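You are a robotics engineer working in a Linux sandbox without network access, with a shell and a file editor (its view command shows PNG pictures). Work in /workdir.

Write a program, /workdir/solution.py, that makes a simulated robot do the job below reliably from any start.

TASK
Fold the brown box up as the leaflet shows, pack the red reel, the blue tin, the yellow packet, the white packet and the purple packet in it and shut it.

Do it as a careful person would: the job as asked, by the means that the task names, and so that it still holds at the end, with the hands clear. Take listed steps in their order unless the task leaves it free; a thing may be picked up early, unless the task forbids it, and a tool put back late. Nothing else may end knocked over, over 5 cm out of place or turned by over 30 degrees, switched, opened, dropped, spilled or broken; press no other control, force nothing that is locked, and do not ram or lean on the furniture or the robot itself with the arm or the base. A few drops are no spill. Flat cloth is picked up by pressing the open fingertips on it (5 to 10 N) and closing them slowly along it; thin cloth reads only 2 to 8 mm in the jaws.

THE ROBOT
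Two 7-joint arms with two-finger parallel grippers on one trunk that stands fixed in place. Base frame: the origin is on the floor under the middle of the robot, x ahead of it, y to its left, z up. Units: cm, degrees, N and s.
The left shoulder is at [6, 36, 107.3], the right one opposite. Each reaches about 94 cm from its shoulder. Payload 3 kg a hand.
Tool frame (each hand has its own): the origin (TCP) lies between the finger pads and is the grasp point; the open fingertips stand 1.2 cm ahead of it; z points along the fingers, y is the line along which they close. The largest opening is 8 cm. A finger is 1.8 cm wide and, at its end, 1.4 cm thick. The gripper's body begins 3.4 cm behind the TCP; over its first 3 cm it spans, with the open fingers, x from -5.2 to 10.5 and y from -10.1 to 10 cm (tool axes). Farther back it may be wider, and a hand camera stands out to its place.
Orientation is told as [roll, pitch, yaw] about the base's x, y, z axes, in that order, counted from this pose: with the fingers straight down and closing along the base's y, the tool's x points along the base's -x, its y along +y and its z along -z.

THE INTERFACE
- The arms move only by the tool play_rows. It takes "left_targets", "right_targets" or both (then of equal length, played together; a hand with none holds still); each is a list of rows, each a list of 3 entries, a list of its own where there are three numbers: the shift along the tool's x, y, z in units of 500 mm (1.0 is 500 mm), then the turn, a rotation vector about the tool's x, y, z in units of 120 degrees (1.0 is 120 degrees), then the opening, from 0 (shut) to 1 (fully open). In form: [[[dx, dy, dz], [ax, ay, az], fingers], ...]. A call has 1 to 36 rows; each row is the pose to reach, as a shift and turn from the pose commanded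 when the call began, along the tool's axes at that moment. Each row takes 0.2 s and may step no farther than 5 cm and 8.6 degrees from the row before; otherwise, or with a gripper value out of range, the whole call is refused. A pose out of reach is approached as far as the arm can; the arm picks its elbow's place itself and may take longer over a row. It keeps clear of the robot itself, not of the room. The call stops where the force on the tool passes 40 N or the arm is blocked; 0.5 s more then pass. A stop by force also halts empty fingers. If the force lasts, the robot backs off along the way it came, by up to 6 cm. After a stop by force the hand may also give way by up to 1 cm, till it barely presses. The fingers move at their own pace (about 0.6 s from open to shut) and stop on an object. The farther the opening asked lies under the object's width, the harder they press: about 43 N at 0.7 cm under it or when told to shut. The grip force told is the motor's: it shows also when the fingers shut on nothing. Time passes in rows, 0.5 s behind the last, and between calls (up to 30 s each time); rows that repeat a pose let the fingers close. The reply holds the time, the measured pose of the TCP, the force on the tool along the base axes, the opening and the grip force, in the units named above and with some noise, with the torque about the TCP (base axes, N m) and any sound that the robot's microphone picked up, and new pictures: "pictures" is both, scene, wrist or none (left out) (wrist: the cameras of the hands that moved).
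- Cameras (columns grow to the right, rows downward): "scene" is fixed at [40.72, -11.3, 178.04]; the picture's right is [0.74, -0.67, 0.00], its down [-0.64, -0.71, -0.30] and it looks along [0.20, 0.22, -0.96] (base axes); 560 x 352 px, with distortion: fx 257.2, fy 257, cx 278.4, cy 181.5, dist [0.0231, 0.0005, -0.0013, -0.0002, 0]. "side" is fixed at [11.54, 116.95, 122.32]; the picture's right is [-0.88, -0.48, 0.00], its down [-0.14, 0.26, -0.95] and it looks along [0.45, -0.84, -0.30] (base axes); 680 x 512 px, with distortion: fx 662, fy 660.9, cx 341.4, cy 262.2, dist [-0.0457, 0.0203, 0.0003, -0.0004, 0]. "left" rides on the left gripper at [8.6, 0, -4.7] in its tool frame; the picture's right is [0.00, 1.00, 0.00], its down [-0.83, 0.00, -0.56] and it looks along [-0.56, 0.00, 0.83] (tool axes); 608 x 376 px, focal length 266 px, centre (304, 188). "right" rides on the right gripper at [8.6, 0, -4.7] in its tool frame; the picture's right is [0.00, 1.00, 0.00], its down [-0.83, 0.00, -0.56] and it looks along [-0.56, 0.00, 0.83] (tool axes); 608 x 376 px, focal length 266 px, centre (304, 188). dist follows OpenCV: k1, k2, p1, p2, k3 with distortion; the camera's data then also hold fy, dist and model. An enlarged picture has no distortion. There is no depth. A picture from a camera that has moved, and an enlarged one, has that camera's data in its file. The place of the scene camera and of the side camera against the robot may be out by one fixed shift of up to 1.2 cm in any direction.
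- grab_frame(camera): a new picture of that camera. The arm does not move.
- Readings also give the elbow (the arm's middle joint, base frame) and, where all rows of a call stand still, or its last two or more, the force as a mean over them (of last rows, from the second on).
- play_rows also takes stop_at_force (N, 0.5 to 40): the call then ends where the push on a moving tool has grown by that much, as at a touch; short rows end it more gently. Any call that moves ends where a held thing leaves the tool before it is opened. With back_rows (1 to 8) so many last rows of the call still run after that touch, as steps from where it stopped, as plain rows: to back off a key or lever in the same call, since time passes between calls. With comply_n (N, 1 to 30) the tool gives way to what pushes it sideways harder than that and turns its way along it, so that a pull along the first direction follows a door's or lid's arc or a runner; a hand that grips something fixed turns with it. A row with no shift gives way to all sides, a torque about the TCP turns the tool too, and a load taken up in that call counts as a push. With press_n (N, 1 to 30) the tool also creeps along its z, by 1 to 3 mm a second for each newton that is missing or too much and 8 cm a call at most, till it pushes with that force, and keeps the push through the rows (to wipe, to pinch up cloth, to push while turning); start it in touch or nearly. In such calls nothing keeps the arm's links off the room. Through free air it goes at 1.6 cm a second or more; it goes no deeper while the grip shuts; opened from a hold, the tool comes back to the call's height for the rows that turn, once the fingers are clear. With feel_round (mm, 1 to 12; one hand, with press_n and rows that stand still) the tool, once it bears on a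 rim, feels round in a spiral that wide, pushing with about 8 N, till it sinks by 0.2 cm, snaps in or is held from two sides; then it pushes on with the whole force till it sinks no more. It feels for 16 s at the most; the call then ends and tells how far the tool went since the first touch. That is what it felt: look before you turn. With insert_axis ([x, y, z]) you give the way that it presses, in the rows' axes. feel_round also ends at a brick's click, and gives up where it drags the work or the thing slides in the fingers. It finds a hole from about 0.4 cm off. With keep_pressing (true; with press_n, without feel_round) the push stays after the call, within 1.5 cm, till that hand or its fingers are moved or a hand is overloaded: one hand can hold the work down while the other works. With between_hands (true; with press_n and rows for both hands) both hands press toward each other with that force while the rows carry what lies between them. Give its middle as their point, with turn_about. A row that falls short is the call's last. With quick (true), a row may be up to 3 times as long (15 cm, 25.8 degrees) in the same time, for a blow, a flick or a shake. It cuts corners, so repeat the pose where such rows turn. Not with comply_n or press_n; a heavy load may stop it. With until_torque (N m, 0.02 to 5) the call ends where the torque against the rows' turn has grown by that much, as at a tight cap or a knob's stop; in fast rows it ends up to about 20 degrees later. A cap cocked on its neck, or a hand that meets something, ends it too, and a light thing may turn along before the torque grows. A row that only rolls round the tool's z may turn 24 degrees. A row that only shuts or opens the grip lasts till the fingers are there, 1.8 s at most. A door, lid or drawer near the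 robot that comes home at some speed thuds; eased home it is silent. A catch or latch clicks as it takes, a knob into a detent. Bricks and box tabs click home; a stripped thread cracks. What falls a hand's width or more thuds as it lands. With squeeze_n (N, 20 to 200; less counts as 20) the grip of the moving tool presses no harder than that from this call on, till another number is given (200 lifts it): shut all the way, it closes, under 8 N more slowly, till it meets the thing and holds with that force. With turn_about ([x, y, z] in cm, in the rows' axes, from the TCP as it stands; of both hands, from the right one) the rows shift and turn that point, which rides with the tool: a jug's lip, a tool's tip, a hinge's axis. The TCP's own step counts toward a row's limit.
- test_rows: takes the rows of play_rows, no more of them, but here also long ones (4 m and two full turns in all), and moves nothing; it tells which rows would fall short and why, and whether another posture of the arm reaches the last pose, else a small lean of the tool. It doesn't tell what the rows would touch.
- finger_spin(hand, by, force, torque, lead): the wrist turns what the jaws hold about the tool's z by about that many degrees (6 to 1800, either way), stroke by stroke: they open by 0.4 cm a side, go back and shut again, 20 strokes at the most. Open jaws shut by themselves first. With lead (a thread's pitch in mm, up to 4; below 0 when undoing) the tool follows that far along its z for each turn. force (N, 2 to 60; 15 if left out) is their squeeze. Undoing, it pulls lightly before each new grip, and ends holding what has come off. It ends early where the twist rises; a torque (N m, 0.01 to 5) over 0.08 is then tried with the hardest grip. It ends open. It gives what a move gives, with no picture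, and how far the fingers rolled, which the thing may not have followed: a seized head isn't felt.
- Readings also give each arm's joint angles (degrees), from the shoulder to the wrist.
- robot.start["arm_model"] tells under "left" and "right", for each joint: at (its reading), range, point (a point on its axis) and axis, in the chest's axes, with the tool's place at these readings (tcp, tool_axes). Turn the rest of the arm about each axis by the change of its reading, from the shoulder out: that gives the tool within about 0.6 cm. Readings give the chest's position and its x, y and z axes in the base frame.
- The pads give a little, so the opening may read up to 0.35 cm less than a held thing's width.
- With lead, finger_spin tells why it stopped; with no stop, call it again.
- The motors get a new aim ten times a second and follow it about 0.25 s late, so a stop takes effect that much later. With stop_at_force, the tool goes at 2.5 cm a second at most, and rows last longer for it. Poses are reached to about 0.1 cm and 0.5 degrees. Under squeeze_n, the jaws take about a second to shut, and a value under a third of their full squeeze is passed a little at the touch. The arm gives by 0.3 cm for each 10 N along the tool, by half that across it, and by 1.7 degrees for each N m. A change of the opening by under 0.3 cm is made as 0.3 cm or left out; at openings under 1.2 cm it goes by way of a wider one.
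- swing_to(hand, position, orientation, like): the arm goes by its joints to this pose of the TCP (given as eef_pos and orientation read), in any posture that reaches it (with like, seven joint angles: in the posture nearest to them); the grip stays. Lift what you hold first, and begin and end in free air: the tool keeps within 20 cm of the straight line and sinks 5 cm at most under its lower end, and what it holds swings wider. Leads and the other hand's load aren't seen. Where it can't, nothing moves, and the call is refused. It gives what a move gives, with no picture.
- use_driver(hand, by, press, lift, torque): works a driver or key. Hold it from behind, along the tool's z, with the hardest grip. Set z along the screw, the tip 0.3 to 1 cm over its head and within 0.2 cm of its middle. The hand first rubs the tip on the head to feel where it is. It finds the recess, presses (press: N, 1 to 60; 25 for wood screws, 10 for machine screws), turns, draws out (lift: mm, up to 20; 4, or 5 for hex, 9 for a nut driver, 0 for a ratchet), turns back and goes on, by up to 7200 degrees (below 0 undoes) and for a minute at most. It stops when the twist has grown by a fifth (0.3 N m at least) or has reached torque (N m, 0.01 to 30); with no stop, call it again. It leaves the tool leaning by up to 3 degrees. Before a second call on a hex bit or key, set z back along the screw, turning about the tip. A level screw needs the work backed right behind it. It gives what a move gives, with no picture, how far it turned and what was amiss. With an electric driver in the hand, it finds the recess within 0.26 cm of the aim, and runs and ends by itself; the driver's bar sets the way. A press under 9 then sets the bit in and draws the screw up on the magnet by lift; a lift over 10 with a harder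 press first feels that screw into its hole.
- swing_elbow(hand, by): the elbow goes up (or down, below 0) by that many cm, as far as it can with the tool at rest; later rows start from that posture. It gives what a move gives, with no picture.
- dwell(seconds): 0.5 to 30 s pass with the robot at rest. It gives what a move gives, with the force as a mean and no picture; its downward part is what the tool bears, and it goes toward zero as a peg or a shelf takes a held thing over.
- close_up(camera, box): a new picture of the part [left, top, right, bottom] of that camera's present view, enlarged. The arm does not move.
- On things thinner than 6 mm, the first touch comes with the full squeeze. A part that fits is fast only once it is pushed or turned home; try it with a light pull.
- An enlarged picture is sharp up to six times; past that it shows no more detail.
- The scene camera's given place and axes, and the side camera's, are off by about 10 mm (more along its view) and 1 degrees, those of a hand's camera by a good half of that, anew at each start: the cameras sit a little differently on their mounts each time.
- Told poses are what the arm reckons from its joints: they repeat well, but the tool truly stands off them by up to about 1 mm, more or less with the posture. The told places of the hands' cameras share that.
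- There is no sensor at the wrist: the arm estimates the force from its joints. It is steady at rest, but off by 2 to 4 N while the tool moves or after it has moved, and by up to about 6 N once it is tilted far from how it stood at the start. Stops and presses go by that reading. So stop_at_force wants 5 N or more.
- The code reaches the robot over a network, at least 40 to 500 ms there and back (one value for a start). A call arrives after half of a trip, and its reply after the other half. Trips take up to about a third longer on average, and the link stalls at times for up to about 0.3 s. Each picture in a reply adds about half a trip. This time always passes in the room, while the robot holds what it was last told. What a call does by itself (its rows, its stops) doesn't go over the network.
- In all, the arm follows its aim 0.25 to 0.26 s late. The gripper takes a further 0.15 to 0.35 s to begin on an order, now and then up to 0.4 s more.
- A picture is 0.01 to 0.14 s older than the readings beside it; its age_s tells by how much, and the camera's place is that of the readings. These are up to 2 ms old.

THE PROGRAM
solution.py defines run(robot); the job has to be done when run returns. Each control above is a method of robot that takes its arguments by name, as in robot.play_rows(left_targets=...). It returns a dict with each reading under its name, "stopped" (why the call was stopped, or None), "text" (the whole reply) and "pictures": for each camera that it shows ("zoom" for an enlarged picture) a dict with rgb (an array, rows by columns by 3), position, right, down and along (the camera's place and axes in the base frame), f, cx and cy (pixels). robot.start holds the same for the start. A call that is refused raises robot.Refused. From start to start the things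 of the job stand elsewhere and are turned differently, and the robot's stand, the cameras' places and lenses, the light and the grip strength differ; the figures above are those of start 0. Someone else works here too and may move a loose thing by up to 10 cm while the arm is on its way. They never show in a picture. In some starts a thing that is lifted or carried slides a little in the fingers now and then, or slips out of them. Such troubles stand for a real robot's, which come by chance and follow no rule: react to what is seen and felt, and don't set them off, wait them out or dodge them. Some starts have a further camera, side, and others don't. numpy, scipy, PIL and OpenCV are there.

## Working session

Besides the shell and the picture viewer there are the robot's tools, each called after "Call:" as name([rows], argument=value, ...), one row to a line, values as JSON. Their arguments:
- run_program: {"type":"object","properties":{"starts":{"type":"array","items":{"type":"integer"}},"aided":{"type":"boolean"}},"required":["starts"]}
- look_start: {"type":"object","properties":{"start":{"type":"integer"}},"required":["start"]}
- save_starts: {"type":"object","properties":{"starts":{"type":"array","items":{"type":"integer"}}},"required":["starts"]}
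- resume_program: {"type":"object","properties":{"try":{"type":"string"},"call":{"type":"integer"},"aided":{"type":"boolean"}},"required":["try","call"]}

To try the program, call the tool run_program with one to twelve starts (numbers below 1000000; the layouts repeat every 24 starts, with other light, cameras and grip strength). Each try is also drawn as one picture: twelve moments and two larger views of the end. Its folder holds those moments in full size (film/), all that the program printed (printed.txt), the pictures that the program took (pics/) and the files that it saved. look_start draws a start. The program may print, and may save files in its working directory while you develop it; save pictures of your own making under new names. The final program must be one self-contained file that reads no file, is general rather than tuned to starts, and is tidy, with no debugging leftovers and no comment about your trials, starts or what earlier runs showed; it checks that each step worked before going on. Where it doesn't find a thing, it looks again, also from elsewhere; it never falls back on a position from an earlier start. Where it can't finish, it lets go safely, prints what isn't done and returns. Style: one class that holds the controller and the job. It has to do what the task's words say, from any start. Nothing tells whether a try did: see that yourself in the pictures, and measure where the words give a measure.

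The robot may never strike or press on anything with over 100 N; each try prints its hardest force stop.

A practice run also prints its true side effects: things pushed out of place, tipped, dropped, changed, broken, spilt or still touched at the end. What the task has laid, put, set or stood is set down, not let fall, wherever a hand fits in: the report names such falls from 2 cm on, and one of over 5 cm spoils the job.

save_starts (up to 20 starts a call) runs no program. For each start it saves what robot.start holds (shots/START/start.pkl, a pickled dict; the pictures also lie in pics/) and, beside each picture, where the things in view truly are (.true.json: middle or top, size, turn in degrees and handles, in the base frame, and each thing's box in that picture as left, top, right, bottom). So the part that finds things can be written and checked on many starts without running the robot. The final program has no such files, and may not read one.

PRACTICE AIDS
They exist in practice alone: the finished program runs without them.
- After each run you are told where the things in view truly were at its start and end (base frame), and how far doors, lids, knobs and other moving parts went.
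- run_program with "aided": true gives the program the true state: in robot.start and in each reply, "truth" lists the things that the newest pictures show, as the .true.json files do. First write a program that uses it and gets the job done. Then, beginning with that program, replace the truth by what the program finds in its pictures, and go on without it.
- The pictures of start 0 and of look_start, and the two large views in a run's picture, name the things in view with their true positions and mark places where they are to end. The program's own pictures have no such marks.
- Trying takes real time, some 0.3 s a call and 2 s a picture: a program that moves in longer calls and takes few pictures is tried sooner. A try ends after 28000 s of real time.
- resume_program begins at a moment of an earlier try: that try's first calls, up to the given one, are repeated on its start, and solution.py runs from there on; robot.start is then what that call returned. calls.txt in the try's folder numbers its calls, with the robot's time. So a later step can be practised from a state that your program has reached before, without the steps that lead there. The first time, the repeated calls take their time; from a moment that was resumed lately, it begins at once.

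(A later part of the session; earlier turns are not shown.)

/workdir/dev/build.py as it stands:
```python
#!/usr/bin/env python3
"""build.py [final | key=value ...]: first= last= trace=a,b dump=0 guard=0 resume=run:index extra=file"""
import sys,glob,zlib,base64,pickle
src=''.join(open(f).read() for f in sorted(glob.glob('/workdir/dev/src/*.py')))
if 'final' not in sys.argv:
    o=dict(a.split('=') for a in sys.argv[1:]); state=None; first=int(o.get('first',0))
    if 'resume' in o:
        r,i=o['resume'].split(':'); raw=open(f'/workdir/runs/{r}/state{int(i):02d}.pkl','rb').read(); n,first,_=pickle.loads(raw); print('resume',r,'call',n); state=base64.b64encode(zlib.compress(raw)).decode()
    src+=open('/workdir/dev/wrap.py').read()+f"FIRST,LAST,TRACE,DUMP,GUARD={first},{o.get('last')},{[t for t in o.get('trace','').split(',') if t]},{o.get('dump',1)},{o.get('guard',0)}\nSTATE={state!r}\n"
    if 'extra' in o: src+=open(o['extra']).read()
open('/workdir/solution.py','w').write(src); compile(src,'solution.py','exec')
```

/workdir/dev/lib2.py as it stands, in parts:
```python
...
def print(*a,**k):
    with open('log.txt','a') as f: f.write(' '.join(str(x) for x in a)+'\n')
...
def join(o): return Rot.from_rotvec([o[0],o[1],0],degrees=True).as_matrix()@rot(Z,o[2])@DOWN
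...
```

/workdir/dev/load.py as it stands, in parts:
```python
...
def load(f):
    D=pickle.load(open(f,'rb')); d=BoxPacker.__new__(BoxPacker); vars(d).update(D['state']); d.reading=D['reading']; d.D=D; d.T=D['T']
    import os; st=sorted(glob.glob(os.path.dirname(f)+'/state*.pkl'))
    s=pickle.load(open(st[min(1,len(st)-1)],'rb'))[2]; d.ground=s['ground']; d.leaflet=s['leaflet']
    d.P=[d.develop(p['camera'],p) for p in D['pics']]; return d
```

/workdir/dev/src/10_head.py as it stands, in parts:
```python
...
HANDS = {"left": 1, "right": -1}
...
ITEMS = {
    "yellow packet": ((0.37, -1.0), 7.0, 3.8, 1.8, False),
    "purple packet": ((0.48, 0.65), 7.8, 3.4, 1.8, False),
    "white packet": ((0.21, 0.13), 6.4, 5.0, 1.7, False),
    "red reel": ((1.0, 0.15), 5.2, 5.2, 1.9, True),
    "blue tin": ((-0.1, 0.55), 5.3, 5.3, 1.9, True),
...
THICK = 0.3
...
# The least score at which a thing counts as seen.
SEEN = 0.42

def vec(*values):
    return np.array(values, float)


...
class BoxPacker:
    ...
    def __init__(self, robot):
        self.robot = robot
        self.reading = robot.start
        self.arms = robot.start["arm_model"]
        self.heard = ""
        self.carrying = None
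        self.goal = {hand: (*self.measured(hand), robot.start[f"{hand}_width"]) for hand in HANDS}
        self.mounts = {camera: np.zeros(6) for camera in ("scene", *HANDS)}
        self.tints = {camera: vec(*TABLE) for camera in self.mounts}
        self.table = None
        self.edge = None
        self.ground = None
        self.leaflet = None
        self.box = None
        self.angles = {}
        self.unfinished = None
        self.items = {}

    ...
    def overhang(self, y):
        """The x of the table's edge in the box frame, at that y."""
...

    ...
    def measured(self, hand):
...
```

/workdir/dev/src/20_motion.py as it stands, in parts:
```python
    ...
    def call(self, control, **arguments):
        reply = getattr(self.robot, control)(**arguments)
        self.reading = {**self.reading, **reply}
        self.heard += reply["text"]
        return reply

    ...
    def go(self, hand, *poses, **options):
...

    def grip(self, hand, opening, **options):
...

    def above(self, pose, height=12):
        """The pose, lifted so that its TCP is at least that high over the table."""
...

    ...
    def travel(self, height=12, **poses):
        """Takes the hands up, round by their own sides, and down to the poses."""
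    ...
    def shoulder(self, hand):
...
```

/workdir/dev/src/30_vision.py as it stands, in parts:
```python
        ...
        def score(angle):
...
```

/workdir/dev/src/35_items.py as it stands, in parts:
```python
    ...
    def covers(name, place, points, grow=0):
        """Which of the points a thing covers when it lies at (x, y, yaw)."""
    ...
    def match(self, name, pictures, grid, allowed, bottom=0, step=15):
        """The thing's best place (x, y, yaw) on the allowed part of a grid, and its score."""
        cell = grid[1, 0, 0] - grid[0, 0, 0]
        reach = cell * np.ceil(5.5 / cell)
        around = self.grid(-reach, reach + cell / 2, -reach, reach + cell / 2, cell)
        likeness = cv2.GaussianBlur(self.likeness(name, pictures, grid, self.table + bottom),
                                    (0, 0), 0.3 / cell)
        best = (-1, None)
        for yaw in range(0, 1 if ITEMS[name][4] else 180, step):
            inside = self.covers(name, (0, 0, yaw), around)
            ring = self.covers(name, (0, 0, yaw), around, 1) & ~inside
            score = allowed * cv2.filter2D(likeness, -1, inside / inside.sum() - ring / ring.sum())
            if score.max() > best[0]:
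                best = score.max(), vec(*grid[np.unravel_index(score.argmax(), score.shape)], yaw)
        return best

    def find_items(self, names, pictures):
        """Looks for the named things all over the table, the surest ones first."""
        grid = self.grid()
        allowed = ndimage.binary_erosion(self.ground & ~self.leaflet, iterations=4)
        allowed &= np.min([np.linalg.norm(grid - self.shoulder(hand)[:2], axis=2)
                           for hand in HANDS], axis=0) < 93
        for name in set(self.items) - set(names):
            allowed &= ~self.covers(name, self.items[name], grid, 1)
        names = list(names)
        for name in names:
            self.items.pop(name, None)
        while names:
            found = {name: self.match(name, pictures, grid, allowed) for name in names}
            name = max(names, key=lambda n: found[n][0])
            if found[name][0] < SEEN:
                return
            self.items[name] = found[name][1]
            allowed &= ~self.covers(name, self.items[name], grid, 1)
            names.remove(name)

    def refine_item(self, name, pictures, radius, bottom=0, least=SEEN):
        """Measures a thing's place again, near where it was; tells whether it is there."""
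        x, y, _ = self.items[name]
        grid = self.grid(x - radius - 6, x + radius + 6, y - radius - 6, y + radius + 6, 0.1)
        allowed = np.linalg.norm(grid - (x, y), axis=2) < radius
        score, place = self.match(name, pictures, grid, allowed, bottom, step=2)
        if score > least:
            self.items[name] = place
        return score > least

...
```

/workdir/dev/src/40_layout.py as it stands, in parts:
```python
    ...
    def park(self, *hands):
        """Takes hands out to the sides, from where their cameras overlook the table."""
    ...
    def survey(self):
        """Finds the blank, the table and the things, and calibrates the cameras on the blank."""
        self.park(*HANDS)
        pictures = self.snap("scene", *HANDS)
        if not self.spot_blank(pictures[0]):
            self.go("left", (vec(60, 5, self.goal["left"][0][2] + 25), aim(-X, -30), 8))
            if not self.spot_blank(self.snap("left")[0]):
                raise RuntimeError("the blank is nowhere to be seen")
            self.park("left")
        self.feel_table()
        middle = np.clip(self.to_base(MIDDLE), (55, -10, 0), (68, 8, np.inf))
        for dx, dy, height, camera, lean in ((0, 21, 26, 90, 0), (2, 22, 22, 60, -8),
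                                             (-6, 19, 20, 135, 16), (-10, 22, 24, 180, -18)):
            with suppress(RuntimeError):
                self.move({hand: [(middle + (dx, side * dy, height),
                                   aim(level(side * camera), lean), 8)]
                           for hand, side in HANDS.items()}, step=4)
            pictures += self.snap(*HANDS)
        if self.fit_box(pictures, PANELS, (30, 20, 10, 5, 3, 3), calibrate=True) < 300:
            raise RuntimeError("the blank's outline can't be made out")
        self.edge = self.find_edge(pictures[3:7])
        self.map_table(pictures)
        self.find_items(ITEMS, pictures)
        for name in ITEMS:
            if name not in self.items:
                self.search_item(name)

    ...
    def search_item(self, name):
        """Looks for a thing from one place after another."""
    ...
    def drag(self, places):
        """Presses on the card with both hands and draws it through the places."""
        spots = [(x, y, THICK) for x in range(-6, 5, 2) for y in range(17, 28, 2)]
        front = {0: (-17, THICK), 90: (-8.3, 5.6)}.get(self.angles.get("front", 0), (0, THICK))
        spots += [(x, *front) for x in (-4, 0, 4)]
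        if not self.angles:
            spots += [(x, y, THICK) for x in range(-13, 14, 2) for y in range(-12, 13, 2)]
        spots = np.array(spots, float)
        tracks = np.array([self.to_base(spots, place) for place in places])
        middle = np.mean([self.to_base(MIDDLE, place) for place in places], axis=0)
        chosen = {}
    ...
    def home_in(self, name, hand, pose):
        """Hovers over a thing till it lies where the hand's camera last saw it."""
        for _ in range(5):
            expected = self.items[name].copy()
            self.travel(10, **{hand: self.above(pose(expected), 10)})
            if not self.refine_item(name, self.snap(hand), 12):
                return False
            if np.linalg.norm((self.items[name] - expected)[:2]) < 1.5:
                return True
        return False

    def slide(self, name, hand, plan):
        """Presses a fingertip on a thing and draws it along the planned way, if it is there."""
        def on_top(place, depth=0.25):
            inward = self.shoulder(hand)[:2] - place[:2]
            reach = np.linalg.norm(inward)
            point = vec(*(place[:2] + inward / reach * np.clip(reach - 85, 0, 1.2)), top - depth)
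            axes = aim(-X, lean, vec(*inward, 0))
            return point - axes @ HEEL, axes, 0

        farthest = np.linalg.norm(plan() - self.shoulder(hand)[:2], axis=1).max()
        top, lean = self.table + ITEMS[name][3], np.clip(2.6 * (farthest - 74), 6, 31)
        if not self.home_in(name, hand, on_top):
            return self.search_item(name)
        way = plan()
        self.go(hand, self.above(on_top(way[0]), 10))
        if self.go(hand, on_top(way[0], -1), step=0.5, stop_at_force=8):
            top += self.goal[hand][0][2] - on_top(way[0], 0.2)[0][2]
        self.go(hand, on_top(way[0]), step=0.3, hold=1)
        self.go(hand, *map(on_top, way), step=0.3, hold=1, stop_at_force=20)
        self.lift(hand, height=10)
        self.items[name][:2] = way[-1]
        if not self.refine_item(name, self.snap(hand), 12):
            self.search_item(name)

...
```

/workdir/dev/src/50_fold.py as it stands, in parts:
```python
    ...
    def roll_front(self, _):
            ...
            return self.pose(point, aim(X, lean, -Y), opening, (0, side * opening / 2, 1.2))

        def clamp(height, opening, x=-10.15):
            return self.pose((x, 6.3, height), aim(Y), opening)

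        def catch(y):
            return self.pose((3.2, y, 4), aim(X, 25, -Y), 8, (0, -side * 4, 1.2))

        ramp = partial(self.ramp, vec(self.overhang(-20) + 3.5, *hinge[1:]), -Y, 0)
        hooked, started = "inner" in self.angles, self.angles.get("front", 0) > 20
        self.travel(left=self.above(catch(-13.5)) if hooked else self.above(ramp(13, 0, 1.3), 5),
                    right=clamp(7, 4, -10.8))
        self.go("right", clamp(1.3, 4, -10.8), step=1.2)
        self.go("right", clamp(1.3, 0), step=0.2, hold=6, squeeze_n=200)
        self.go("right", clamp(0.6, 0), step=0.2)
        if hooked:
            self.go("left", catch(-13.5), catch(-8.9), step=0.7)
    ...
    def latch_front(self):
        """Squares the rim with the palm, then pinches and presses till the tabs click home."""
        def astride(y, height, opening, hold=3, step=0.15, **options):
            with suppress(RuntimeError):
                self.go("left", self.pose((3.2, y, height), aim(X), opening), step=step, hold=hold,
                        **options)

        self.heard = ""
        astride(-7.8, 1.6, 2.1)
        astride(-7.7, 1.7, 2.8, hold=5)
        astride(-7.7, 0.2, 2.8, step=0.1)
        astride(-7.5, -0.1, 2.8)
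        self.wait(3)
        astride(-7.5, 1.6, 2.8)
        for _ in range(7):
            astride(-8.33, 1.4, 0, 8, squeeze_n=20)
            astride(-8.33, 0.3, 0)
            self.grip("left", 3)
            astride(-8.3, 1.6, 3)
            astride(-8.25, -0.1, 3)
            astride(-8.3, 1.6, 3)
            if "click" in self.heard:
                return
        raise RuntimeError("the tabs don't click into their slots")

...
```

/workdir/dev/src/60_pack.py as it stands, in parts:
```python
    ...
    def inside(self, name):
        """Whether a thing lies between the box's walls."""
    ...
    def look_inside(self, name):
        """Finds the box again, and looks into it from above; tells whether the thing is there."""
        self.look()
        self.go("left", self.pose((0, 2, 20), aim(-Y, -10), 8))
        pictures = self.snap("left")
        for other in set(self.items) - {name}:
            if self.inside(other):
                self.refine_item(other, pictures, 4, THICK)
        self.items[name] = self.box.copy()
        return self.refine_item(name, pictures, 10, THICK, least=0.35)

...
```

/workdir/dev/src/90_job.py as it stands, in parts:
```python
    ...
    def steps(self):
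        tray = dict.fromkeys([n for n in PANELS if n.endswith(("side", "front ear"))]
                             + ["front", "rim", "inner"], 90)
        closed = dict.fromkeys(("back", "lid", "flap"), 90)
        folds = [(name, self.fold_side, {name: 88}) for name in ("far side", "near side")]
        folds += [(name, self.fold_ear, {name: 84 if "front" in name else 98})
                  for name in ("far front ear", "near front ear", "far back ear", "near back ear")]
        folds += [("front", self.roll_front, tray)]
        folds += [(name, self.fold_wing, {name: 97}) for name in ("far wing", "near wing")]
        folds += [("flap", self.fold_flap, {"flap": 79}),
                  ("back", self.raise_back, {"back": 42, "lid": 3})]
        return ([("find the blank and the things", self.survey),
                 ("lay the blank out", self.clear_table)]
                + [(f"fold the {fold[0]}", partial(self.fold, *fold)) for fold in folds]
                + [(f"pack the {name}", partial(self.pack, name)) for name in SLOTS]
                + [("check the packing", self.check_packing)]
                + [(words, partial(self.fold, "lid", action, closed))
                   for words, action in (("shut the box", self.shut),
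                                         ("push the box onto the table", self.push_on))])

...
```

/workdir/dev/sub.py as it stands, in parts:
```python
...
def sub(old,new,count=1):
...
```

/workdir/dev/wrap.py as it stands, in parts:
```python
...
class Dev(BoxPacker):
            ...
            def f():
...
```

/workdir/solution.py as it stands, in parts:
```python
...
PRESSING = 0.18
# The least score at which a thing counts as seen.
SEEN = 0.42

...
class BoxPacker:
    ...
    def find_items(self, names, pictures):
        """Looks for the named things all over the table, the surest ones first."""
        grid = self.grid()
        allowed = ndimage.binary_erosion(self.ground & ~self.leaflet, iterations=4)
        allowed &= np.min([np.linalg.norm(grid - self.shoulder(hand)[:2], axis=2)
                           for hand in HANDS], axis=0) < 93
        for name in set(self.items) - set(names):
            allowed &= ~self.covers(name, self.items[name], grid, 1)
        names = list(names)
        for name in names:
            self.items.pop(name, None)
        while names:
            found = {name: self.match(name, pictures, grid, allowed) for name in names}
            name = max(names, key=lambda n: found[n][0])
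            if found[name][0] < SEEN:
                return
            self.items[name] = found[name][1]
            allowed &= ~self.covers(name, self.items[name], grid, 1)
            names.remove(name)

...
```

```bash
cd /workdir && cat dev/tr.sh dev/pk.sh dev/load.py dev/sub.py; W=170 dev/tr.sh 079_start61 8 1 60 | tail -32
```

```text
#!/bin/bash
# tr.sh run_start step [nth try] [max lines] [grep -v pattern]
awk -v s="$2" -v k="${3:-1}" '/^==/{on=($2==s && ++n==k)} on' /workdir/runs/$1/trace.txt | grep -v "${5:-look}" | sed -E 's/^(#[0-9]+) t[0-9]+ [a-z_\/]*\/([a-z_]+:)/\1 \2/; s/stopped in row/stop/; s/changed by as much as was asked/touch/; s/-0([, ])/0\1/g' | cut -c1-${W:-190} | head -${4:-30}
#!/bin/bash
# pk.sh run_start [max]: the packing part of the log, short
sed -n '/== 13/,$p' /workdir/runs/$1/log.txt | awk '/^== /{split($0,a," "); cur=a[5]} /look_inside/&&$3!=cur{next} 1' | grep -v " look \|home_in.*True\|as much as was\|^  #[0-9]* t[0-9]*  \[\|search [a-z]\|^== " | sed -E 's/look_inside/in/; s/ packet//; s/\[.pack.*//; s/ +/ /g; s/(in [a-z]+( reel| tin)? [TF])[a-z]+ \[[^]]*\]/\1/' | cut -c1-110 | head -${2:-30}
import glob,pickle,numpy as np,sys
np.set_printoptions(suppress=True,linewidth=200,precision=2)
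G={}; exec(''.join(open(f).read() for f in sorted(glob.glob('/workdir/dev/src/*.py'))),G); globals().update({k:v for k,v in G.items() if not k.startswith('__')})
def load(f):
    D=pickle.load(open(f,'rb')); d=BoxPacker.__new__(BoxPacker); vars(d).update(D['state']); d.reading=D['reading']; d.D=D; d.T=D['T']
    import os; st=sorted(glob.glob(os.path.dirname(f)+'/state*.pkl'))
    s=pickle.load(open(st[min(1,len(st)-1)],'rb'))[2]; d.ground=s['ground']; d.leaflet=s['leaflet']
    d.P=[d.develop(p['camera'],p) for p in D['pics']]; return d
import glob
def sub(old,new,count=1):
    hits=[f for f in sorted(glob.glob('/workdir/dev/src/*.py')) if old in open(f).read()]
    assert len(hits)==1 and (count==0 or open(hits[0]).read().count(old)==count),(old[:60],hits)
    s=open(hits[0]).read(); open(hits[0],'w').write(s.replace(old,new))
def cut(start,end,new):
    """replace from `start` up to (not including) `end`"""
    hits=[f for f in sorted(glob.glob('/workdir/dev/src/*.py')) if start in open(f).read()]
    assert len(hits)==1,(start,hits)
    s=open(hits[0]).read(); i=s.index(start); j=s.index(end,i+1) if end else len(s); open(hits[0],'w').write(s[:i]+new+s[j:])
#206 t482 roll_front:1133 L(3.2,-7.4,5.1) F1,-2,5 w5.5 e27 B51.3,2.2,74.1,179,0 rFrEa=98 WaTo=68
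#207 t484 roll_front:1134 L(3.2,-8.0,4.7) F1,3,4 w5.5 e9 FrWa=87 lFrEa=89 rFrEa=90 rSi=90 WaTo=94
#208 t486 roll_front:1137 L(3.2,-7.5,4.0) F3,-5,14 w3.0 e9 B51.4,2.4,74.1,178,0 FrWa=90 InWa=24 WaTo=98
#209 t488 roll_front:1138 L(3.1,-7.8,3.4) F0,2,-1 w2.3 e9 B51.4,2.3,74.2,178,0 InWa=47 ! stop 3 (left hand): the held thing left the tool
#210 t489 roll_front:1138 L(3.1,-7.8,3.4) F2,-3,11 w2.3 e9 B51.4,2.3,74.1,178,0 
#211 t492 latch_front:1151 L(3.1,-7.8,2.1) F0,-2,12 w2.2 e8 B51.4,2.3,74.2,178,0 InWa=60
#212 t494 latch_front:1152 L(3.1,-7.6,1.8) F0,2,3 w2.8 e9 B51.4,2.3,74.1,178,0 InWa=55 WaTo=97
#213 t498 latch_front:1153 L(3.1,-7.7,0.8) F1,0,14 w2.8 e8 B51.4,2.3,74.2,178,0 InWa=61
#214 t500 latch_front:1154 L(3.1,-7.6,0.8) F6,-6,24 w2.8 e8 B51.4,2.3,74.1,178,0 
#215 wait:1155 L(3.1,-7.6,0.8) F5,-5,23 w2.8 e8 R(-10.4,6.3,1.2) F-3,2,1 w0.3 e37 B51.4,2.3,74.2,178,0 
#216 t507 latch_front:1156 L(3.2,-7.5,1.6) F-1,1,-2 w2.8 e8 B51.3,2.3,74.6,179,2 lSi=92
#217 t511 latch_front:1158 L(3.1,-8.2,1.5) F-2,6,-1 w2.3 e8 B51.3,2.6,74.5,178,2 FrWa=89 InWa=73 WaTo=90
#218 t514 latch_front:1159 L(3.1,-8.1,0.9) F1,2,15 w2.2 e8 B51.4,2.5,74.1,178,0 InWa=77 lSi=90 WaTo=87
#219 grip:1160 L(3.1,-8.0,0.9) F0,3,2 w3.0 e8 B51.4,2.4,74.2,178,0 InWa=73
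#220 t519 latch_front:1161 L(3.2,-8.2,1.6) F0,2,0 w3.0 e8 B51.5,2.5,74.2,177,0 InWa=68 WaTo=90
#221 t523 latch_front:1162 L(3.2,-8.2,0.9) F7,-1,24 w3.0 e8 B51.5,2.4,74.2,178,0 WaTo=92
#222 t527 latch_front:1163 L(3.2,-8.2,1.6) F0,2,-1 w3.0 e8 B51.5,2.5,74.2,177,0 WaTo=90
#223 t529 latch_front:1158 L(3.2,-8.3,1.5) F2,0,4 w1.9 e8 B51.5,2.4,74.1,178,0 InWa=85 WaTo=82
#224 t532 latch_front:1159 L(3.2,-8.2,1.5) F8,-2,29 w1.8 e8 B51.5,2.4,74.1,177,0 InWa=89 WaTo=78
#225 grip:1160 L(3.2,-8.3,1.5) F1,0,0 w3.0 e8 B51.4,2.3,74.2,178,0 InWa=100 rSi=88 WaTo=72
#226 t537 latch_front:1161 L(3.2,-8.3,1.1) F-1,2,0 w3.0 e8 B51.4,2.4,74.2,178,0 InWa=88 WaTo=75 ! stop 2 (left hand): passed its limit at 40 N 
#230 t540 latch_front:1162 L(3.1,-8.2,0.9) F8,-2,25 w3.0 e8 B51.4,2.4,74.1,178,0 InWa=72 WaTo=90
#231 t544 latch_front:1163 L(3.2,-8.3,1.6) F0,2,-1 w3.0 e8 B51.5,2.4,74.2,178,0 InWa=76 WaTo=84
#232 t546 latch_front:1158 L(3.3,-8.4,1.5) F2,0,4 w1.3 e8 B51.5,2.3,74.1,178,0 FrWa=90 InWa=105 WaTo=69
#233 t549 latch_front:1159 L(3.2,-8.4,1.2) F7,-6,24 w0.9 e8 B51.5,2.2,74.2,178,0 InWa=100 WaTo=80 ! heard: click, click
#234 grip:1160 L(3.2,-8.3,0.9) F0,1,1 w2.5 e8 B51.4,2.3,74.2,178,0 InWa=92 WaTo=87 ! stop 1 (left hand): passed its limit at 41 N 
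#238 grip:1403 L(3.2,-8.3,0.9) F0,1,0 w5.5 e8 
#239 lift:1404 L(3.2,-8.3,10.9) F0,-1,0 w5.5 e6 
#240 grip:1403 R(-10.4,6.2,1.2) F-1,0,0 w3.3 e37 B51.4,2.3,74.1,178,0 
#241 lift:1404 R(-10.4,6.2,10.8) F-3,1,0 w3.3 e37 
#242 t566 park:723 L(4.4,-55.9,26.9) F1,1,0 w7.9 e1 R(1.7,60.2,27.0) F-1,-2,2 w7.8 e26 
#243 swing:385 L(4.5,-55.8,27.0) F1,1,0 w7.9 e32 
```

```bash
cd /workdir && cat > /tmp/e.py <<'EOF'
import sys; sys.path.insert(0,'/workdir/dev')
from sub import *
# 1 latch
sub('        self.heard = ""\n        self.carrying = None','        self.clicked = False\n        self.carrying = None')
sub('        self.heard += reply["text"]\n','        self.clicked |= "click" in reply["text"]\n')
sub('        self.heard = ""\n        astride','        astride')
sub('''            self.grip("left", 3)
            astride(-8.3, 1.6, 3)
''','''            with suppress(RuntimeError):
                self.grip("left", 3)
            astride(-8.3, 1.6, 3)
''')
sub('if "click" in self.heard:','if self.clicked:')
sub('''        ramp = partial(self.ramp, vec(self.overhang(-20)''','''        if self.clicked:
            return
        ramp = partial(self.ramp, vec(self.overhang(-20)''')
# 2 matches on other things
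sub('SEEN = 0.42','SEEN = 0.33')
sub('''        """The thing's best place (x, y, yaw) on the allowed part of a grid, and its score."""
''','''        """The thing's best place (x, y, yaw) on the allowed part of a grid, and its score.

        Where another thing is known to lie, the score counts less.
        """
        for other in set(self.items) - {name}:
            allowed = allowed * (1 - 0.4 * self.covers(other, self.items[other], grid, 0.5))
''')
sub('''        for name in set(self.items) - set(names):
            allowed &= ~self.covers(name, self.items[name], grid, 1)
''','')
sub('''            allowed &= ~self.covers(name, self.items[name], grid, 1)
            names.remove''','''            names.remove''')
sub('def refine_item(self, name, pictures, radius, bottom=0, least=SEEN):','def refine_item(self, name, pictures, radius, bottom=0):')
sub('''        if score > least:
            self.items[name] = place
        return score > least''','''        if score > SEEN:
            self.items[name] = place
        return score > SEEN''')
sub(', THICK, least=0.35)',', THICK)')
# 3 hidden behind a wall
sub('''            return self.search_item(name)
        way = plan()
        self.go(hand, self.above(on_top(way[0]), 10))
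''','''            expected = self.items[name]
            self.search_item(name)
            if np.linalg.norm((self.items[name] - expected)[:2]) > 2:
                return
            self.park(*HANDS)
            self.travel(10, **{hand: self.above(on_top(self.items[name]), 10)})
        way = plan()
        self.go(hand, self.above(on_top(way[0]), 10))
''')
EOF
python3 /tmp/e.py
cat > /tmp/t.py <<'EOF'
import sys; sys.path.insert(0,'/workdir/dev')
from load import *
from multiprocessing import Pool
def one(f):
    D=pickle.load(open(f,'rb')); w=D['where']
    if not w.endswith(('look_inside/snap','home_in/snap','slide/snap')): return []
    d=load(f); out=[]
    ins='look_inside' in w
    if ins:
        name=D['step'].replace('pack the ','')
        if name not in ITEMS: return []
        for o in set(d.items)-{name}:
            if d.inside(o): d.refine_item(o,d.P,4,THICK)
        d.items[name]=d.box.copy(); names=[name]
    else:
        p=d.P[0]; tcp=d.measured(p['camera'])[0]
        names=[min(d.items,key=lambda n:np.linalg.norm(d.items[n][:2]-tcp[:2]))]
    for name in names:
        x,y,_=d.items[name]; r=10 if ins else 12
        grid=d.grid(x-r-6,x+r+6,y-r-6,y+r+6,0.1); al=np.linalg.norm(grid-(x,y),axis=2)<r
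        s,pl=d.match(name,d.P,grid,al,THICK*ins,step=6); t=d.T.get(name)
        out.append((f[14:],'in' if ins else 'tb',name,round(float(s),2),round(float(np.linalg.norm(pl[:2]-t['centre'][:2])),1) if t else -1,t and t['tilt']))
    return out
fs=sorted(glob.glob('/workdir/runs/07[89]_start*/snap*.pkl'))
with Pool(6) as p: R=[x for o in p.map(one,fs,chunksize=8) for x in o]
print(len(R))
good=[r[3] for r in R if 0<=r[4]<1.5]; print('good',len(good),np.percentile(good,[0,2,10,50]))
for r in R:
    if (r[4]>=1.5 and r[3]>0.27) or (r[4]<1.5 and r[3]<0.45): print(r)
EOF
nproc; time python3 /tmp/t.py
```

```text
2
338
good 126 [0.35 0.35 0.55 0.67]
('078_start60/snap035.pkl', 'tb', 'yellow packet', 0.8, 7.6, 0)
('078_start60/snap053.pkl', 'in', 'white packet', 0.56, 1.5, 60)
('078_start63/snap055.pkl', 'tb', 'white packet', 0.46, 7.8, 1)
('078_start63/snap056.pkl', 'tb', 'white packet', 0.64, 2.8, 1)
('078_start63/snap057.pkl', 'tb', 'white packet', 0.45, 3.6, 1)
('078_start63/snap058.pkl', 'tb', 'white packet', 0.45, 2.1, 1)
('078_start63/snap059.pkl', 'tb', 'white packet', 0.45, 4.0, 1)
('078_start63/snap061.pkl', 'tb', 'white packet', 0.46, 7.4, 1)
('078_start63/snap062.pkl', 'tb', 'white packet', 0.63, 3.2, 1)
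('078_start63/snap063.pkl', 'tb', 'white packet', 0.45, 2.3, 1)
('078_start63/snap064.pkl', 'tb', 'white packet', 0.45, 3.8, 1)
('078_start63/snap065.pkl', 'tb', 'white packet', 0.45, 2.2, 1)
('078_start63/snap067.pkl', 'tb', 'white packet', 0.46, 7.8, 1)
('078_start63/snap068.pkl', 'tb', 'white packet', 0.63, 7.0, 1)
('078_start63/snap069.pkl', 'tb', 'white packet', 0.44, 2.6, 1)
('078_start63/snap070.pkl', 'tb', 'white packet', 0.45, 2.6, 1)
('078_start64/snap029.pkl', 'in', 'red reel', 0.48, 1.5, 1)
('078_start64/snap031.pkl', 'in', 'red reel', 0.41, 0.2, 90)
('078_start64/snap037.pkl', 'in', 'red reel', 0.42, 0.1, 90)
('078_start64/snap043.pkl', 'in', 'red reel', 0.42, 0.2, 90)
('078_start64/snap049.pkl', 'in', 'red reel', 0.42, 0.2, 90)
('078_start64/snap055.pkl', 'in', 'red reel', 0.41, 0.1, 90)
('078_start64/snap061.pkl', 'in', 'red reel', 0.41, 0.1, 90)
('079_start66/snap031.pkl', 'in', 'red reel', 0.39, 0.3, 90)
('079_start66/snap033.pkl', 'in', 'red reel', 0.36, 0.1, 180)
('079_start66/snap035.pkl', 'in', 'red reel', 0.35, 0.2, 180)
('079_start66/snap041.pkl', 'in', 'red reel', 0.35, 0.1, 180)
('079_start66/snap043.pkl', 'in', 'red reel', 0.35, 0.1, 180)
('079_start66/snap048.pkl', 'in', 'blue tin', 0.36, 17.3, 81)
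('079_start66/snap057.pkl', 'in', 'white packet', 0.4, 0.6, 0)
real	0m48.327s
user	1m27.934s
sys	0m4.252s
```

```bash
cd /workdir && cat > /tmp/t2.py <<'EOF'
import sys; sys.path.insert(0,'/workdir/dev')
from load import *
ims=[]
for f in ['078_start63/snap055','078_start63/snap057','079_start66/snap048','079_start66/snap057']:
    d=load(f'/workdir/runs/{f}.pkl'); print(f,d.D['where'][-40:],d.box,{k[:3]:(v.round(1),d.T[k]['centre']) for k,v in d.items.items()})
    ims.append(d.P[0]['rgb'])
cv2.imwrite('/tmp/in.png',np.vstack([np.hstack(ims[:2]),np.hstack(ims[2:])])[...,::-1])
EOF
python3 /tmp/t2.py; dev/pk.sh 078_start63 60 | grep -i -A14 "DROP.*white"
```

```text
078_start63/snap055 pack/bring/stow/slide/home_in/snap [ 50.65   2.11 178.28] {'blu': (array([46.2, -2.3,  0. ]), [46.2, -2.1, 75.2]), 'yel': (array([45.5,  4.8, 88. ]), [45.5, 4.9, 75.2]), 'red': (array([54.8, -2.6,  0. ]), [54.7, -2.4, 75.2]), 'pur': (array([56.1,  4.8, 88. ]), [56.0, 4.8, 75.2]), 'whi': (array([62. ,  2.2, 90. ]), [60.9, 3.5, 80.3])}
078_start63/snap057 pack/bring/stow/slide/home_in/snap [ 50.65   2.11 178.28] {'blu': (array([46.2, -2.3,  0. ]), [46.2, -2.1, 75.2]), 'yel': (array([45.5,  4.8, 88. ]), [45.5, 4.9, 75.2]), 'red': (array([54.8, -2.6,  0. ]), [54.7, -2.4, 75.2]), 'pur': (array([56.1,  4.8, 88. ]), [56.0, 4.8, 75.2]), 'whi': (array([63.7,  3.5,  0. ]), [60.9, 3.5, 80.3])}
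079_start66/snap048 pack/look_inside/snap [ 50.7    1.42 179.86] {'whi': (array([ 63.8, -46. , 105. ]), [63.7, -46.1, 74.8]), 'yel': (array([74.9, 24.9, 84. ]), [75.1, 24.9, 74.9]), 'blu': (array([54.9, -2.7,  0. ]), [50.8, 13.9, 76.6]), 'pur': (array([ 74.8, -43. ,  45. ]), [74.8, -43.0, 74.9]), 'red': (array([54.9, -2.5,  0. ]), [46.5, -2.8, 75.2])}
079_start66/snap057 pack/look_inside/snap [ 50.73   1.43 179.78] {'whi': (array([ 63.7, -46. , 102. ]), [56.3, 3.5, 76.9]), 'yel': (array([45.6,  4. , 94. ]), [45.6, 4.1, 75.2]), 'blu': (array([46.5, -2.9,  0. ]), [50.8, 13.9, 76.6]), 'pur': (array([56.1,  4.2, 88. ]), [56.1, 4.2, 75.2]), 'red': (array([54.9, -2.5,  0. ]), [46.5, -2.8, 75.2])}
 DROP ! white at [-10.13 -1.7 ] -> [-10.1 -1.7 6.3] -90.0 1
 #493 WITHDRAW dropped 
 #504 in white F [60.9, 3.5, 80.3] -90.0 1 score 0.33 [0. 0.]
 found [62. 2.25 90. ] [60.9, 3.5, 80.3]
 found [62. 2.25 90. ] [60.9, 3.5, 80.3]
 found [62. 2.25 90. ] [60.9, 3.5, 80.3]
 #554 ! pack/bring/stow/slide: stopped in row 6 (left hand): passed its limit at 59 N 
 #557 WITHDRAW a hand was stopped ['bring', 'stow', 'slide', 'go2', 'go', 'move']
 #568 in white F [62.6, 3.2, 76.5] -88.0 90 score 0.33 [0. 0.]
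 found [ 98. -46.5 15. ] [62.6, 3.2, 76.5]
 #574 ! pack/bring/stow/slide/home_in/travel: right hand out of reach: row 17 (row 17: the arm is stretched; s
 #574 WITHDRAW it found no way there; nothing moved ['travel', 'swing', 'call', 'call', 'call', '_answer']
 #587 in white F [62.6, 3.2, 76.5] -88.0 90 score 0.32 [0. 0.]
 found [ 98. -47. 15.] [62.6, 3.2, 76.5]
 #593 ! pack/bring/stow/slide/home_in/travel: right hand out of reach: row 16 (row 16: the arm is stretched; s
```

View /tmp/in.png

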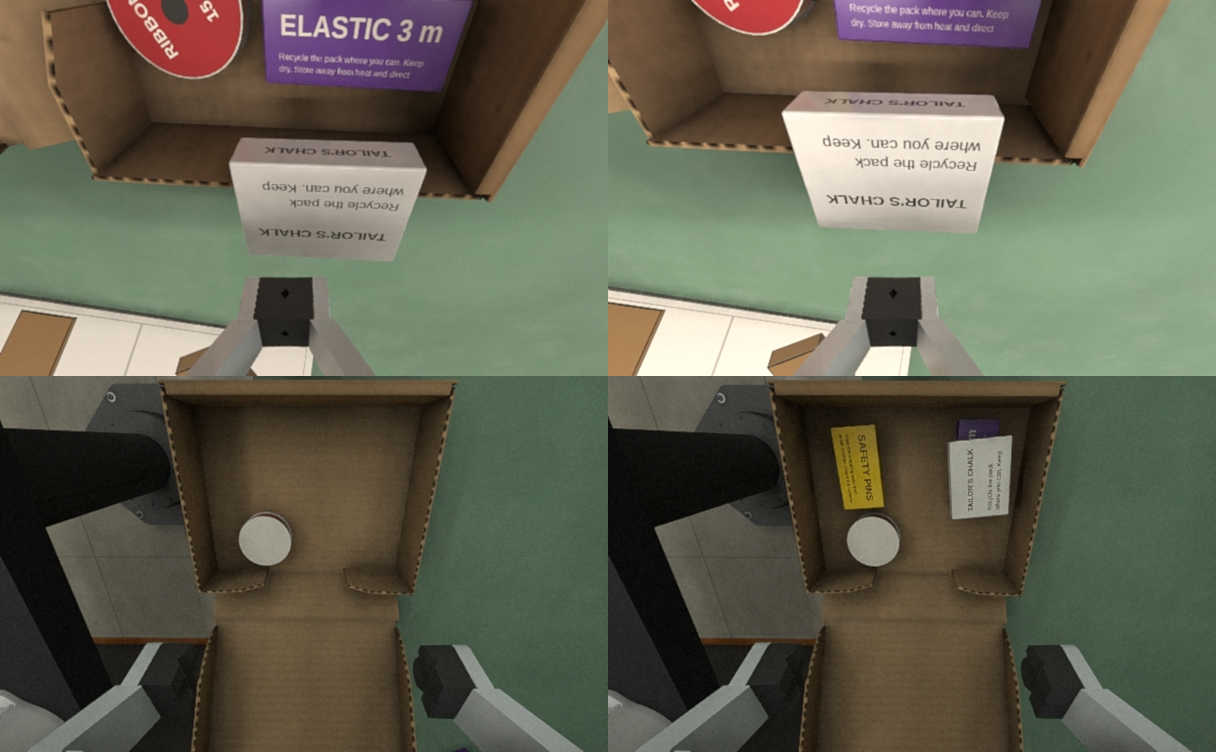

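```bash
cd /workdir && cat > /tmp/t3.py <<'EOF'
import sys; sys.path.insert(0,'/workdir/dev')
from load import *
from multiprocessing import Pool
def one(r):
    st=pickle.load(open(r+'/state01.pkl','rb'))[2]; P=[]
    for i in range(1,6):
        d=load(f'{r}/snap{i:03d}.pkl'); 
        if 'survey' in d.D['where']: P+=d.P
    vars(d).update(st); grid=d.grid(); out=[]
    al=ndimage.binary_erosion(d.ground & ~d.leaflet, iterations=4)
    al&=np.min([np.linalg.norm(grid-d.shoulder(h)[:2],axis=2) for h in HANDS],axis=0)<93
    for n in ITEMS:
        m=al&(np.linalg.norm(grid-d.items[n][:2],axis=2)>6)
        out.append('%.2f/%.2f|%.2f/%.2f'%(d.match(n,P,grid,al)[0],d.match(n,P,grid,m)[0],d.match(n,P[:3],grid,al)[0],d.match(n,P[:3],grid,m)[0]))
    return r[14:]+' '+'  '.join(out)
rs=sorted(glob.glob('/workdir/runs/07[5689]_start*/'))
print(list(ITEMS))
with Pool(2) as p:
    for l in p.map(one,rs): print(l)
EOF
time python3 /tmp/t3.py
```

```text
['yellow packet', 'purple packet', 'white packet', 'red reel', 'blue tin']
075_start36/ 0.68/0.19|0.77/0.19  0.72/0.17|0.75/0.20  0.74/0.33|0.78/0.34  0.59/0.20|0.66/0.21  0.75/0.17|0.79/0.18
075_start37/ 0.71/0.16|0.75/0.18  0.67/0.18|0.73/0.19  0.75/0.17|0.77/0.18  0.58/0.21|0.66/0.21  0.71/0.17|0.78/0.18
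075_start38/ 0.68/0.19|0.18/0.18  0.68/0.17|0.67/0.14  0.78/0.27|0.78/0.22  0.55/0.21|0.63/0.21  0.72/0.15|0.79/0.17
075_start39/ 0.69/0.18|0.76/0.21  0.64/0.17|0.65/0.21  0.74/0.33|0.78/0.49  0.60/0.21|0.69/0.21  0.76/0.17|0.79/0.18
075_start40/ 0.68/0.17|0.74/0.19  0.61/0.17|0.68/0.19  0.78/0.18|0.78/0.31  0.58/0.20|0.63/0.21  0.75/0.16|0.78/0.17
075_start41/ 0.71/0.20|0.67/0.20  0.64/0.21|0.64/0.21  0.79/0.46|0.79/0.36  0.44/0.21|0.63/0.21  0.78/0.16|0.78/0.17
076_start42/ 0.71/0.18|0.72/0.18  0.66/0.18|0.69/0.18  0.77/0.20|0.79/0.19  0.51/0.21|0.56/0.21  0.73/0.15|0.78/0.16
076_start43/ 0.73/0.18|0.74/0.18  0.69/0.18|0.72/0.18  0.79/0.33|0.78/0.27  0.62/0.21|0.68/0.22  0.70/0.17|0.75/0.18
076_start44/ 0.76/0.18|0.74/0.19  0.67/0.18|0.67/0.19  0.77/0.28|0.66/0.44  0.55/0.21|0.58/0.21  0.74/0.16|0.78/0.20
076_start45/ 0.68/0.18|0.76/0.18  0.66/0.18|0.68/0.20  0.73/0.30|0.75/0.18  0.56/0.21|0.67/0.21  0.76/0.17|0.80/0.18
076_start46/ 0.75/0.17|0.74/0.17  0.69/0.18|0.70/0.18  0.77/0.18|0.77/0.25  0.61/0.21|0.63/0.21  0.72/0.18|0.78/0.16
076_start47/ 0.73/0.18|0.75/0.18  0.66/0.19|0.73/0.19  0.77/0.29|0.80/0.28  0.43/0.21|0.71/0.21  0.69/0.15|0.80/0.19
078_start60/ 0.65/0.19|0.78/0.19  0.70/0.17|0.70/0.20  0.75/0.26|0.79/0.31  0.57/0.21|0.70/0.22  0.78/0.16|0.80/0.19
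078_start61/ 0.72/0.18|0.76/0.19  0.68/0.18|0.69/0.19  0.77/0.27|0.80/0.27  0.54/0.21|0.59/0.21  0.70/0.16|0.79/0.17
078_start62/ 0.69/0.19|0.19/0.19  0.68/0.17|0.68/0.15  0.76/0.19|0.79/0.19  0.55/0.21|0.58/0.21  0.73/0.15|0.79/0.17
078_start63/ 0.70/0.18|0.77/0.23  0.63/0.17|0.66/0.23  0.76/0.30|0.79/0.55  0.54/0.21|0.72/0.21  0.75/0.16|0.79/0.19
078_start64/ 0.63/0.19|0.35/0.18  0.57/0.18|0.65/0.18  0.79/0.38|0.78/0.38  0.60/0.21|0.71/0.21  0.76/0.17|0.79/0.18
079_start61/ 0.72/0.18|0.76/0.19  0.68/0.18|0.70/0.19  0.77/0.25|0.80/0.24  0.55/0.21|0.59/0.21  0.70/0.16|0.80/0.17
079_start62/ 0.69/0.19|0.19/0.19  0.69/0.17|0.68/0.14  0.77/0.17|0.79/0.18  0.55/0.21|0.58/0.21  0.73/0.15|0.79/0.16
079_start65/ 0.70/0.21|0.18/0.18  0.66/0.20|0.67/0.15  0.78/0.49|0.79/0.32  0.55/0.21|0.61/0.21  0.73/0.17|0.74/0.17
079_start66/ 0.73/0.18|0.75/0.18  0.66/0.18|0.65/0.19  0.78/0.17|0.80/0.17  0.53/0.21|0.60/0.21  0.72/0.15|0.80/0.17
real	1m12.779s
user	2m0.052s
sys	0m6.878s
```

```bash
cd /workdir && cat > /tmp/e.py <<'EOF'
import sys; sys.path.insert(0,'/workdir/dev')
from sub import *
sub('''# The least score at which a thing counts as seen.
SEEN = 0.33''','''# The least score at which a thing counts as seen. In a wide search, much else looks white.
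SEEN, SEEN_WHITE = 0.33, 0.56''')
sub('''            if found[name][0] < SEEN:
                return
            self.items[name] = found[name][1]
            names.remove(name)
''','''            score, place = found[name]
            if score > (SEEN_WHITE if "white" in name else SEEN):
                self.items[name] = place
            names.remove(name)
''')
EOF
python3 /tmp/e.py && python3 dev/build.py dump=1 && Q=1 GEO=1 python3 dev/dry.py 0 3 2>&1 | grep -v "! " | tail -5; python3 dev/build.py final; python3 -m pyflakes solution.py 2>&1 | head; awk 'length>100' solution.py | wc -l; wc -l solution.py; cat dev/rep.py; ls runs | tail -3; ls runs/079_start62 | head -30 | tr '\n' ' '
```

```text
  #27 WITHDRAW there is no room for the white packet ['attempt', 'f', 'clear_table', 'stow', 'slide', 'way_out']
  #33 WITHDRAW there is no room for the white packet ['attempt', 'f', 'clear_table', 'stow', 'slide', 'way_out']
  #39 WITHDRAW there is no room for the white packet ['attempt', 'f', 'clear_table', 'stow', 'slide', 'way_out']
  #45 WITHDRAW there is no room for the white packet ['attempt', 'f', 'clear_table', 'stow', 'slide', 'way_out']
Stopped, as there is no room for the white packet. Not done: lay the blank out, fold the far side, fold the near side, fold the far front ear, fold the near front ear, fold the far back ear, fold the near back ear, fold the front, fold the far wing, fold the near wing, fold the flap, fold the back, pack the red reel, pack the blue tin, pack the yellow packet, pack the purple packet, pack the white packet, check the packing, shut the box, push the box onto the table.
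python3.13: No module named pyflakes
0
1505 solution.py
"""rep.py RUN: compact summary of each start's log"""
import sys,glob,re,os
for d in sorted(glob.glob(f'/workdir/runs/{sys.argv[1]}_start*')):
    L=open(d+'/log.txt').read().split('\n') if os.path.exists(d+'/log.txt') else []
    print('##',d.split('/')[-1],open(d+'/printed.txt').read().strip()[-150:])
    step=None; M=[]
    for l in L:
        if l.startswith('=='):
            k=l.split()[1]
            if k==step: print('  RETRY',l[3:])
            step=k
        elif 'measure' in l and '!' not in l: M.append('/'.join(re.findall(r'-?\d+(?=\.|\b)',re.sub(r'\.\d+','',l))))
        elif 'survey' in l and '!' not in l: print(' ',l.strip()[:75])
        elif 'MOVED' in l and 'bend_far' in l or 'put: stopped' in l: pass
        elif re.search(r'WITHDRAW|MOVED|search|False|Traceback|Error|END|hands|body|force \d|!',l) and not re.search(r'click, click|feel_table: stopped|(roll_front|fold_ear).*held thing',l): print(f'  [{step}]',re.sub(r'; the commanded pose.*|\(the readings.*','',l.strip())[:170])
    print('  angles',' '.join(M))
079_start62
079_start65
079_start66
calls.txt film film.png log.txt pics printed.txt snap001.pkl snap002.pkl snap003.pkl snap004.pkl snap005.pkl snap006.pkl snap007.pkl snap008.pkl snap009.pkl snap010.pkl snap011.pkl snap012.pkl snap013.pkl snap014.pkl snap015.pkl snap016.pkl snap017.pkl snap018.pkl snap019.pkl snap020.pkl snap021.pkl snap022.pkl snap023.pkl snap024.pkl 
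```

```bash
cd /workdir && cat dev/dry.py; python3 dev/build.py; Q=1 GEO=1 python3 dev/dry.py 0 3 2>&1 | grep -v "! " | head -20 | cut -c1-200
```

```text
"""geometry dry run with a fake robot: dry.py layout"""
import sys,os,pickle,types,glob,subprocess
sys.path.insert(0,'/workdir/dev'); os.chdir('/workdir'); from sum import truth
src=''.join(open(f).read() for f in sorted(glob.glob('dev/src/*.py')))+open('dev/wrap.py').read()+'FIRST,LAST,TRACE,DUMP,GUARD,STATE=1,None,[],0,1,None\n'
exec(src)
def log(*a):
    if not str(a[0]).startswith('==') or not os.environ.get('Q'): print(*a)
class Fake:
    class Refused(Exception): pass
    def __init__(s,n):
        s.start=pickle.load(open(f'/workdir/shots/{n}/start.pkl','rb')); s.r=dict(s.start); s.r['text']='click'; s.r['stopped']=None; s.far={}; s.q={h:np.array([-64,28,88,132,-37,53,-43.]) for h in HANDS}; s.bad={}
    def play_rows(s,**a):
        for h in HANDS:
            rows=a.get(h+'_targets')
            if not rows: continue
            p=np.array(s.r[h+'_eef_pos']); R=Rotation.from_euler('xyz',s.r[h+'_orientation'],degrees=True).as_matrix()@DOWN
            prev=np.zeros(3),Rotation.identity()
            for d,t,w in rows:
                cur=np.array(d)*50,Rotation.from_rotvec(np.array(t)*120,degrees=True)
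                assert np.linalg.norm(cur[0]-prev[0])<5 and np.degrees((prev[1].inv()*cur[1]).magnitude())<8.6; prev=cur
                q=p+R@cur[0]; S=R@cur[1].as_matrix(); v=q-S[:,2]*20.7-(6,36*HANDS[h],107.3); ax=v@S[:,2]; rad=np.linalg.norm(v-ax*S[:,2])
                reach=np.hypot(ax,rad-8.8); k=(h,where())
                if reach>70.3 and reach>s.far.get(k,0)+.3: s.far[k]=reach; print(f'   reach {reach:.1f}',*k)
                if IK:
                    def m(j):
                        t,Rj,_=s.d.linkage(h,j); return [*(t-q),*(Rotation.from_matrix(Rj@S.T).as_rotvec(degrees=True)/2),(BoxPacker.elbow_angle(s.d,h,j)-30)/10]
                    j=s.q[h]=least_squares(m,s.q[h],method='lm',max_nfev=40).x; lo,hi=np.transpose(s.d.arms[h]['range']); mg=np.minimum(j-lo,hi-j); mg[[0,2]]=99
                    if mg.min()<min(14,s.bad.get((s.d.step,h),(99,))[0]): s.bad[(s.d.step,h)]=(round(mg.min()),k[1],'J%d'%(mg.argmin()+1),j.round())
            s.r[h+'_eef_pos']=q; s.r[h+'_orientation']=Rotation.from_matrix(S@DOWN).as_euler('xyz',degrees=True); s.r[h+'_width']=w*8; N=len(rows)
        s.r['t']+=N*.2+.8; return dict(s.r)
    def dwell(s,seconds): s.r['t']+=seconds; return dict(s.r)
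PARTS=['palm','body','block','camera','arm','flange','plug','wrist','tip','finger','tip','finger']
def panel_points(c):
    c=c.reshape(2,-1,3).mean(0); m=c.mean(0); E=np.concatenate([np.linspace(a,b,int(np.linalg.norm(a-b)/.4)+2) for a,b in zip(c,np.roll(c,-1,0))])
    return np.concatenate([E]+[(m+(E-m)*k)[::3] for k in(.8,.55,.3)])
class Dry(Dev):
    near={}
    def plan_rows(s,paths,step):
        rows=super().plan_rows(paths,step); w=where()
        if not os.environ.get('GEO') or not s.edge: return rows
        act=[n for n in PANELS if s.step.endswith('the '+n)]+['back']*s.step.startswith('shut')
        if 'look' in w or 'lay_out' in w: act=[]
        if w.endswith('shut/travel') or w.endswith('ear/travel'): act=[]
        for n,(par,*_) in PANELS.items():
            if par in act: act.append(n)
        P={n:s.to_base(panel_points(c)) for n,c in solids(s.angles).items() if n not in act}
        for row in rows:
            for h,(p,R,o) in row.items():
                B=hand_boxes(o)
                for n,pts in P.items():
                    L=(pts-p)@R; D=np.maximum(B[None,:,:,0]-L[:,None],L[:,None]-B[None,:,:,1]); d=(np.linalg.norm(np.maximum(D,0),axis=2)+np.minimum(D.max(2),0)).min(0)-.15
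                    for k in np.flatnonzero(d<.35):
                        if PARTS[k]!='tip' or w.endswith('travel'): key=(s.step,w.split('/')[-1],h,PARTS[k],n); s.near[key]=min(s.near.get(key,9),d[k])
                C=(cloud(o)@R.T+p).reshape(len(B),-1,3); d=np.maximum(C[...,2]-s.table,s.edge-C[...,0]).min(1)
                for k in np.flatnonzero(d<.5):
                    if PARTS[k]!='tip': key=(s.step,w.split('/')[-1],h,PARTS[k],'TABLE'); s.near[key]=min(s.near.get(key,9),d[k])
        return rows
    def spread_elbow(s,h): pass
    def elbow_angle(s,h,j): return 30
    def snap(s,*c): return []
    def search_box(s,P): return s.box
    def fit_box(s,*a,**k): s.count=99; return 99
    def tr(s,*a): pass
    def refine_item(s,*a,**k): return True
    def check_grip(s,*a): pass
    def look_inside(s,n):
        super().look_inside(n); s.items[n]=vec(*s.to_base((*SLOTS[n][0],0))[:2],s.box[2]+90); return True
    def packed(s,n): return True
    def measure(s,n,*a): return s.angles[n]
    def slide(s,n,h,plan,*a):
        w=plan(); print(f'   slide {n} {h} {w[0].round()} -> {w[-1].round()} {len(w)}'); super().slide(n,h,plan,*a)
    def drag(s,p): print('   drag',p[0].round(),p[-1].round()); super().drag(p); s.box=p[0]+(p[-1]-p[0])/1.05
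if __name__=='__main__':
  IK=os.environ.get('IK'); EDGE=os.environ.get('EDGE')
  LAST=int(sys.argv[1]) or None
  for n in map(int,sys.argv[2:]):
    T=truth(n); d=Dry(Fake(n)); d.table=74.; d.box=vec(*T['brown box']['centre'][:2],T['brown box']['yaw'])
    sc=d.develop('scene',d.robot.start['pictures']['scene']); d.edge=float(EDGE or d.find_edge([sc])); d.robot.d=d; d.step=''; d.map_table([sc])
    g=d.grid(); rows=d.ground[(g[:,0,0]>d.edge+5)&(g[:,0,0]<d.edge+40)].mean(0)>.2; d.ground=rows&(g[...,0]>d.edge)&~d.leaflet
    d.items={k:vec(*T[k]['centre'][:2],T[k]['yaw']) for k in ITEMS}; print('LAYOUT',n,round(d.edge,1)); os.chdir('/tmp')
    d.park(*HANDS); d.work(); os.chdir('/workdir')
    for k,v in d.near.items(): print('  near',*k,round(v,1))
    for k,v in d.robot.bad.items(): print('  limit',*k,*v)
LAYOUT 3 44.9
   slide purple packet right [ 68. -24.] -> [ 71. -27.] 5
   drag [ 63.  12. 154.] [ 48.   1. 181.]
  #15 WITHDRAW there is no room for the white packet ['attempt', 'f', 'clear_table', 'stow', 'slide', 'way_out']
  #21 WITHDRAW there is no room for the white packet ['attempt', 'f', 'clear_table', 'stow', 'slide', 'way_out']
  #27 WITHDRAW there is no room for the white packet ['attempt', 'f', 'clear_table', 'stow', 'slide', 'way_out']
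  #33 WITHDRAW there is no room for the white packet ['attempt', 'f', 'clear_table', 'stow', 'slide', 'way_out']
  #39 WITHDRAW there is no room for the white packet ['attempt', 'f', 'clear_table', 'stow', 'slide', 'way_out']
  #45 WITHDRAW there is no room for the white packet ['attempt', 'f', 'clear_table', 'stow', 'slide', 'way_out']
Stopped, as there is no room for the white packet. Not done: lay the blank out, fold the far side, fold the near side, fold the far front ear, fold the near front ear, fold the far back ear, fold the 
```

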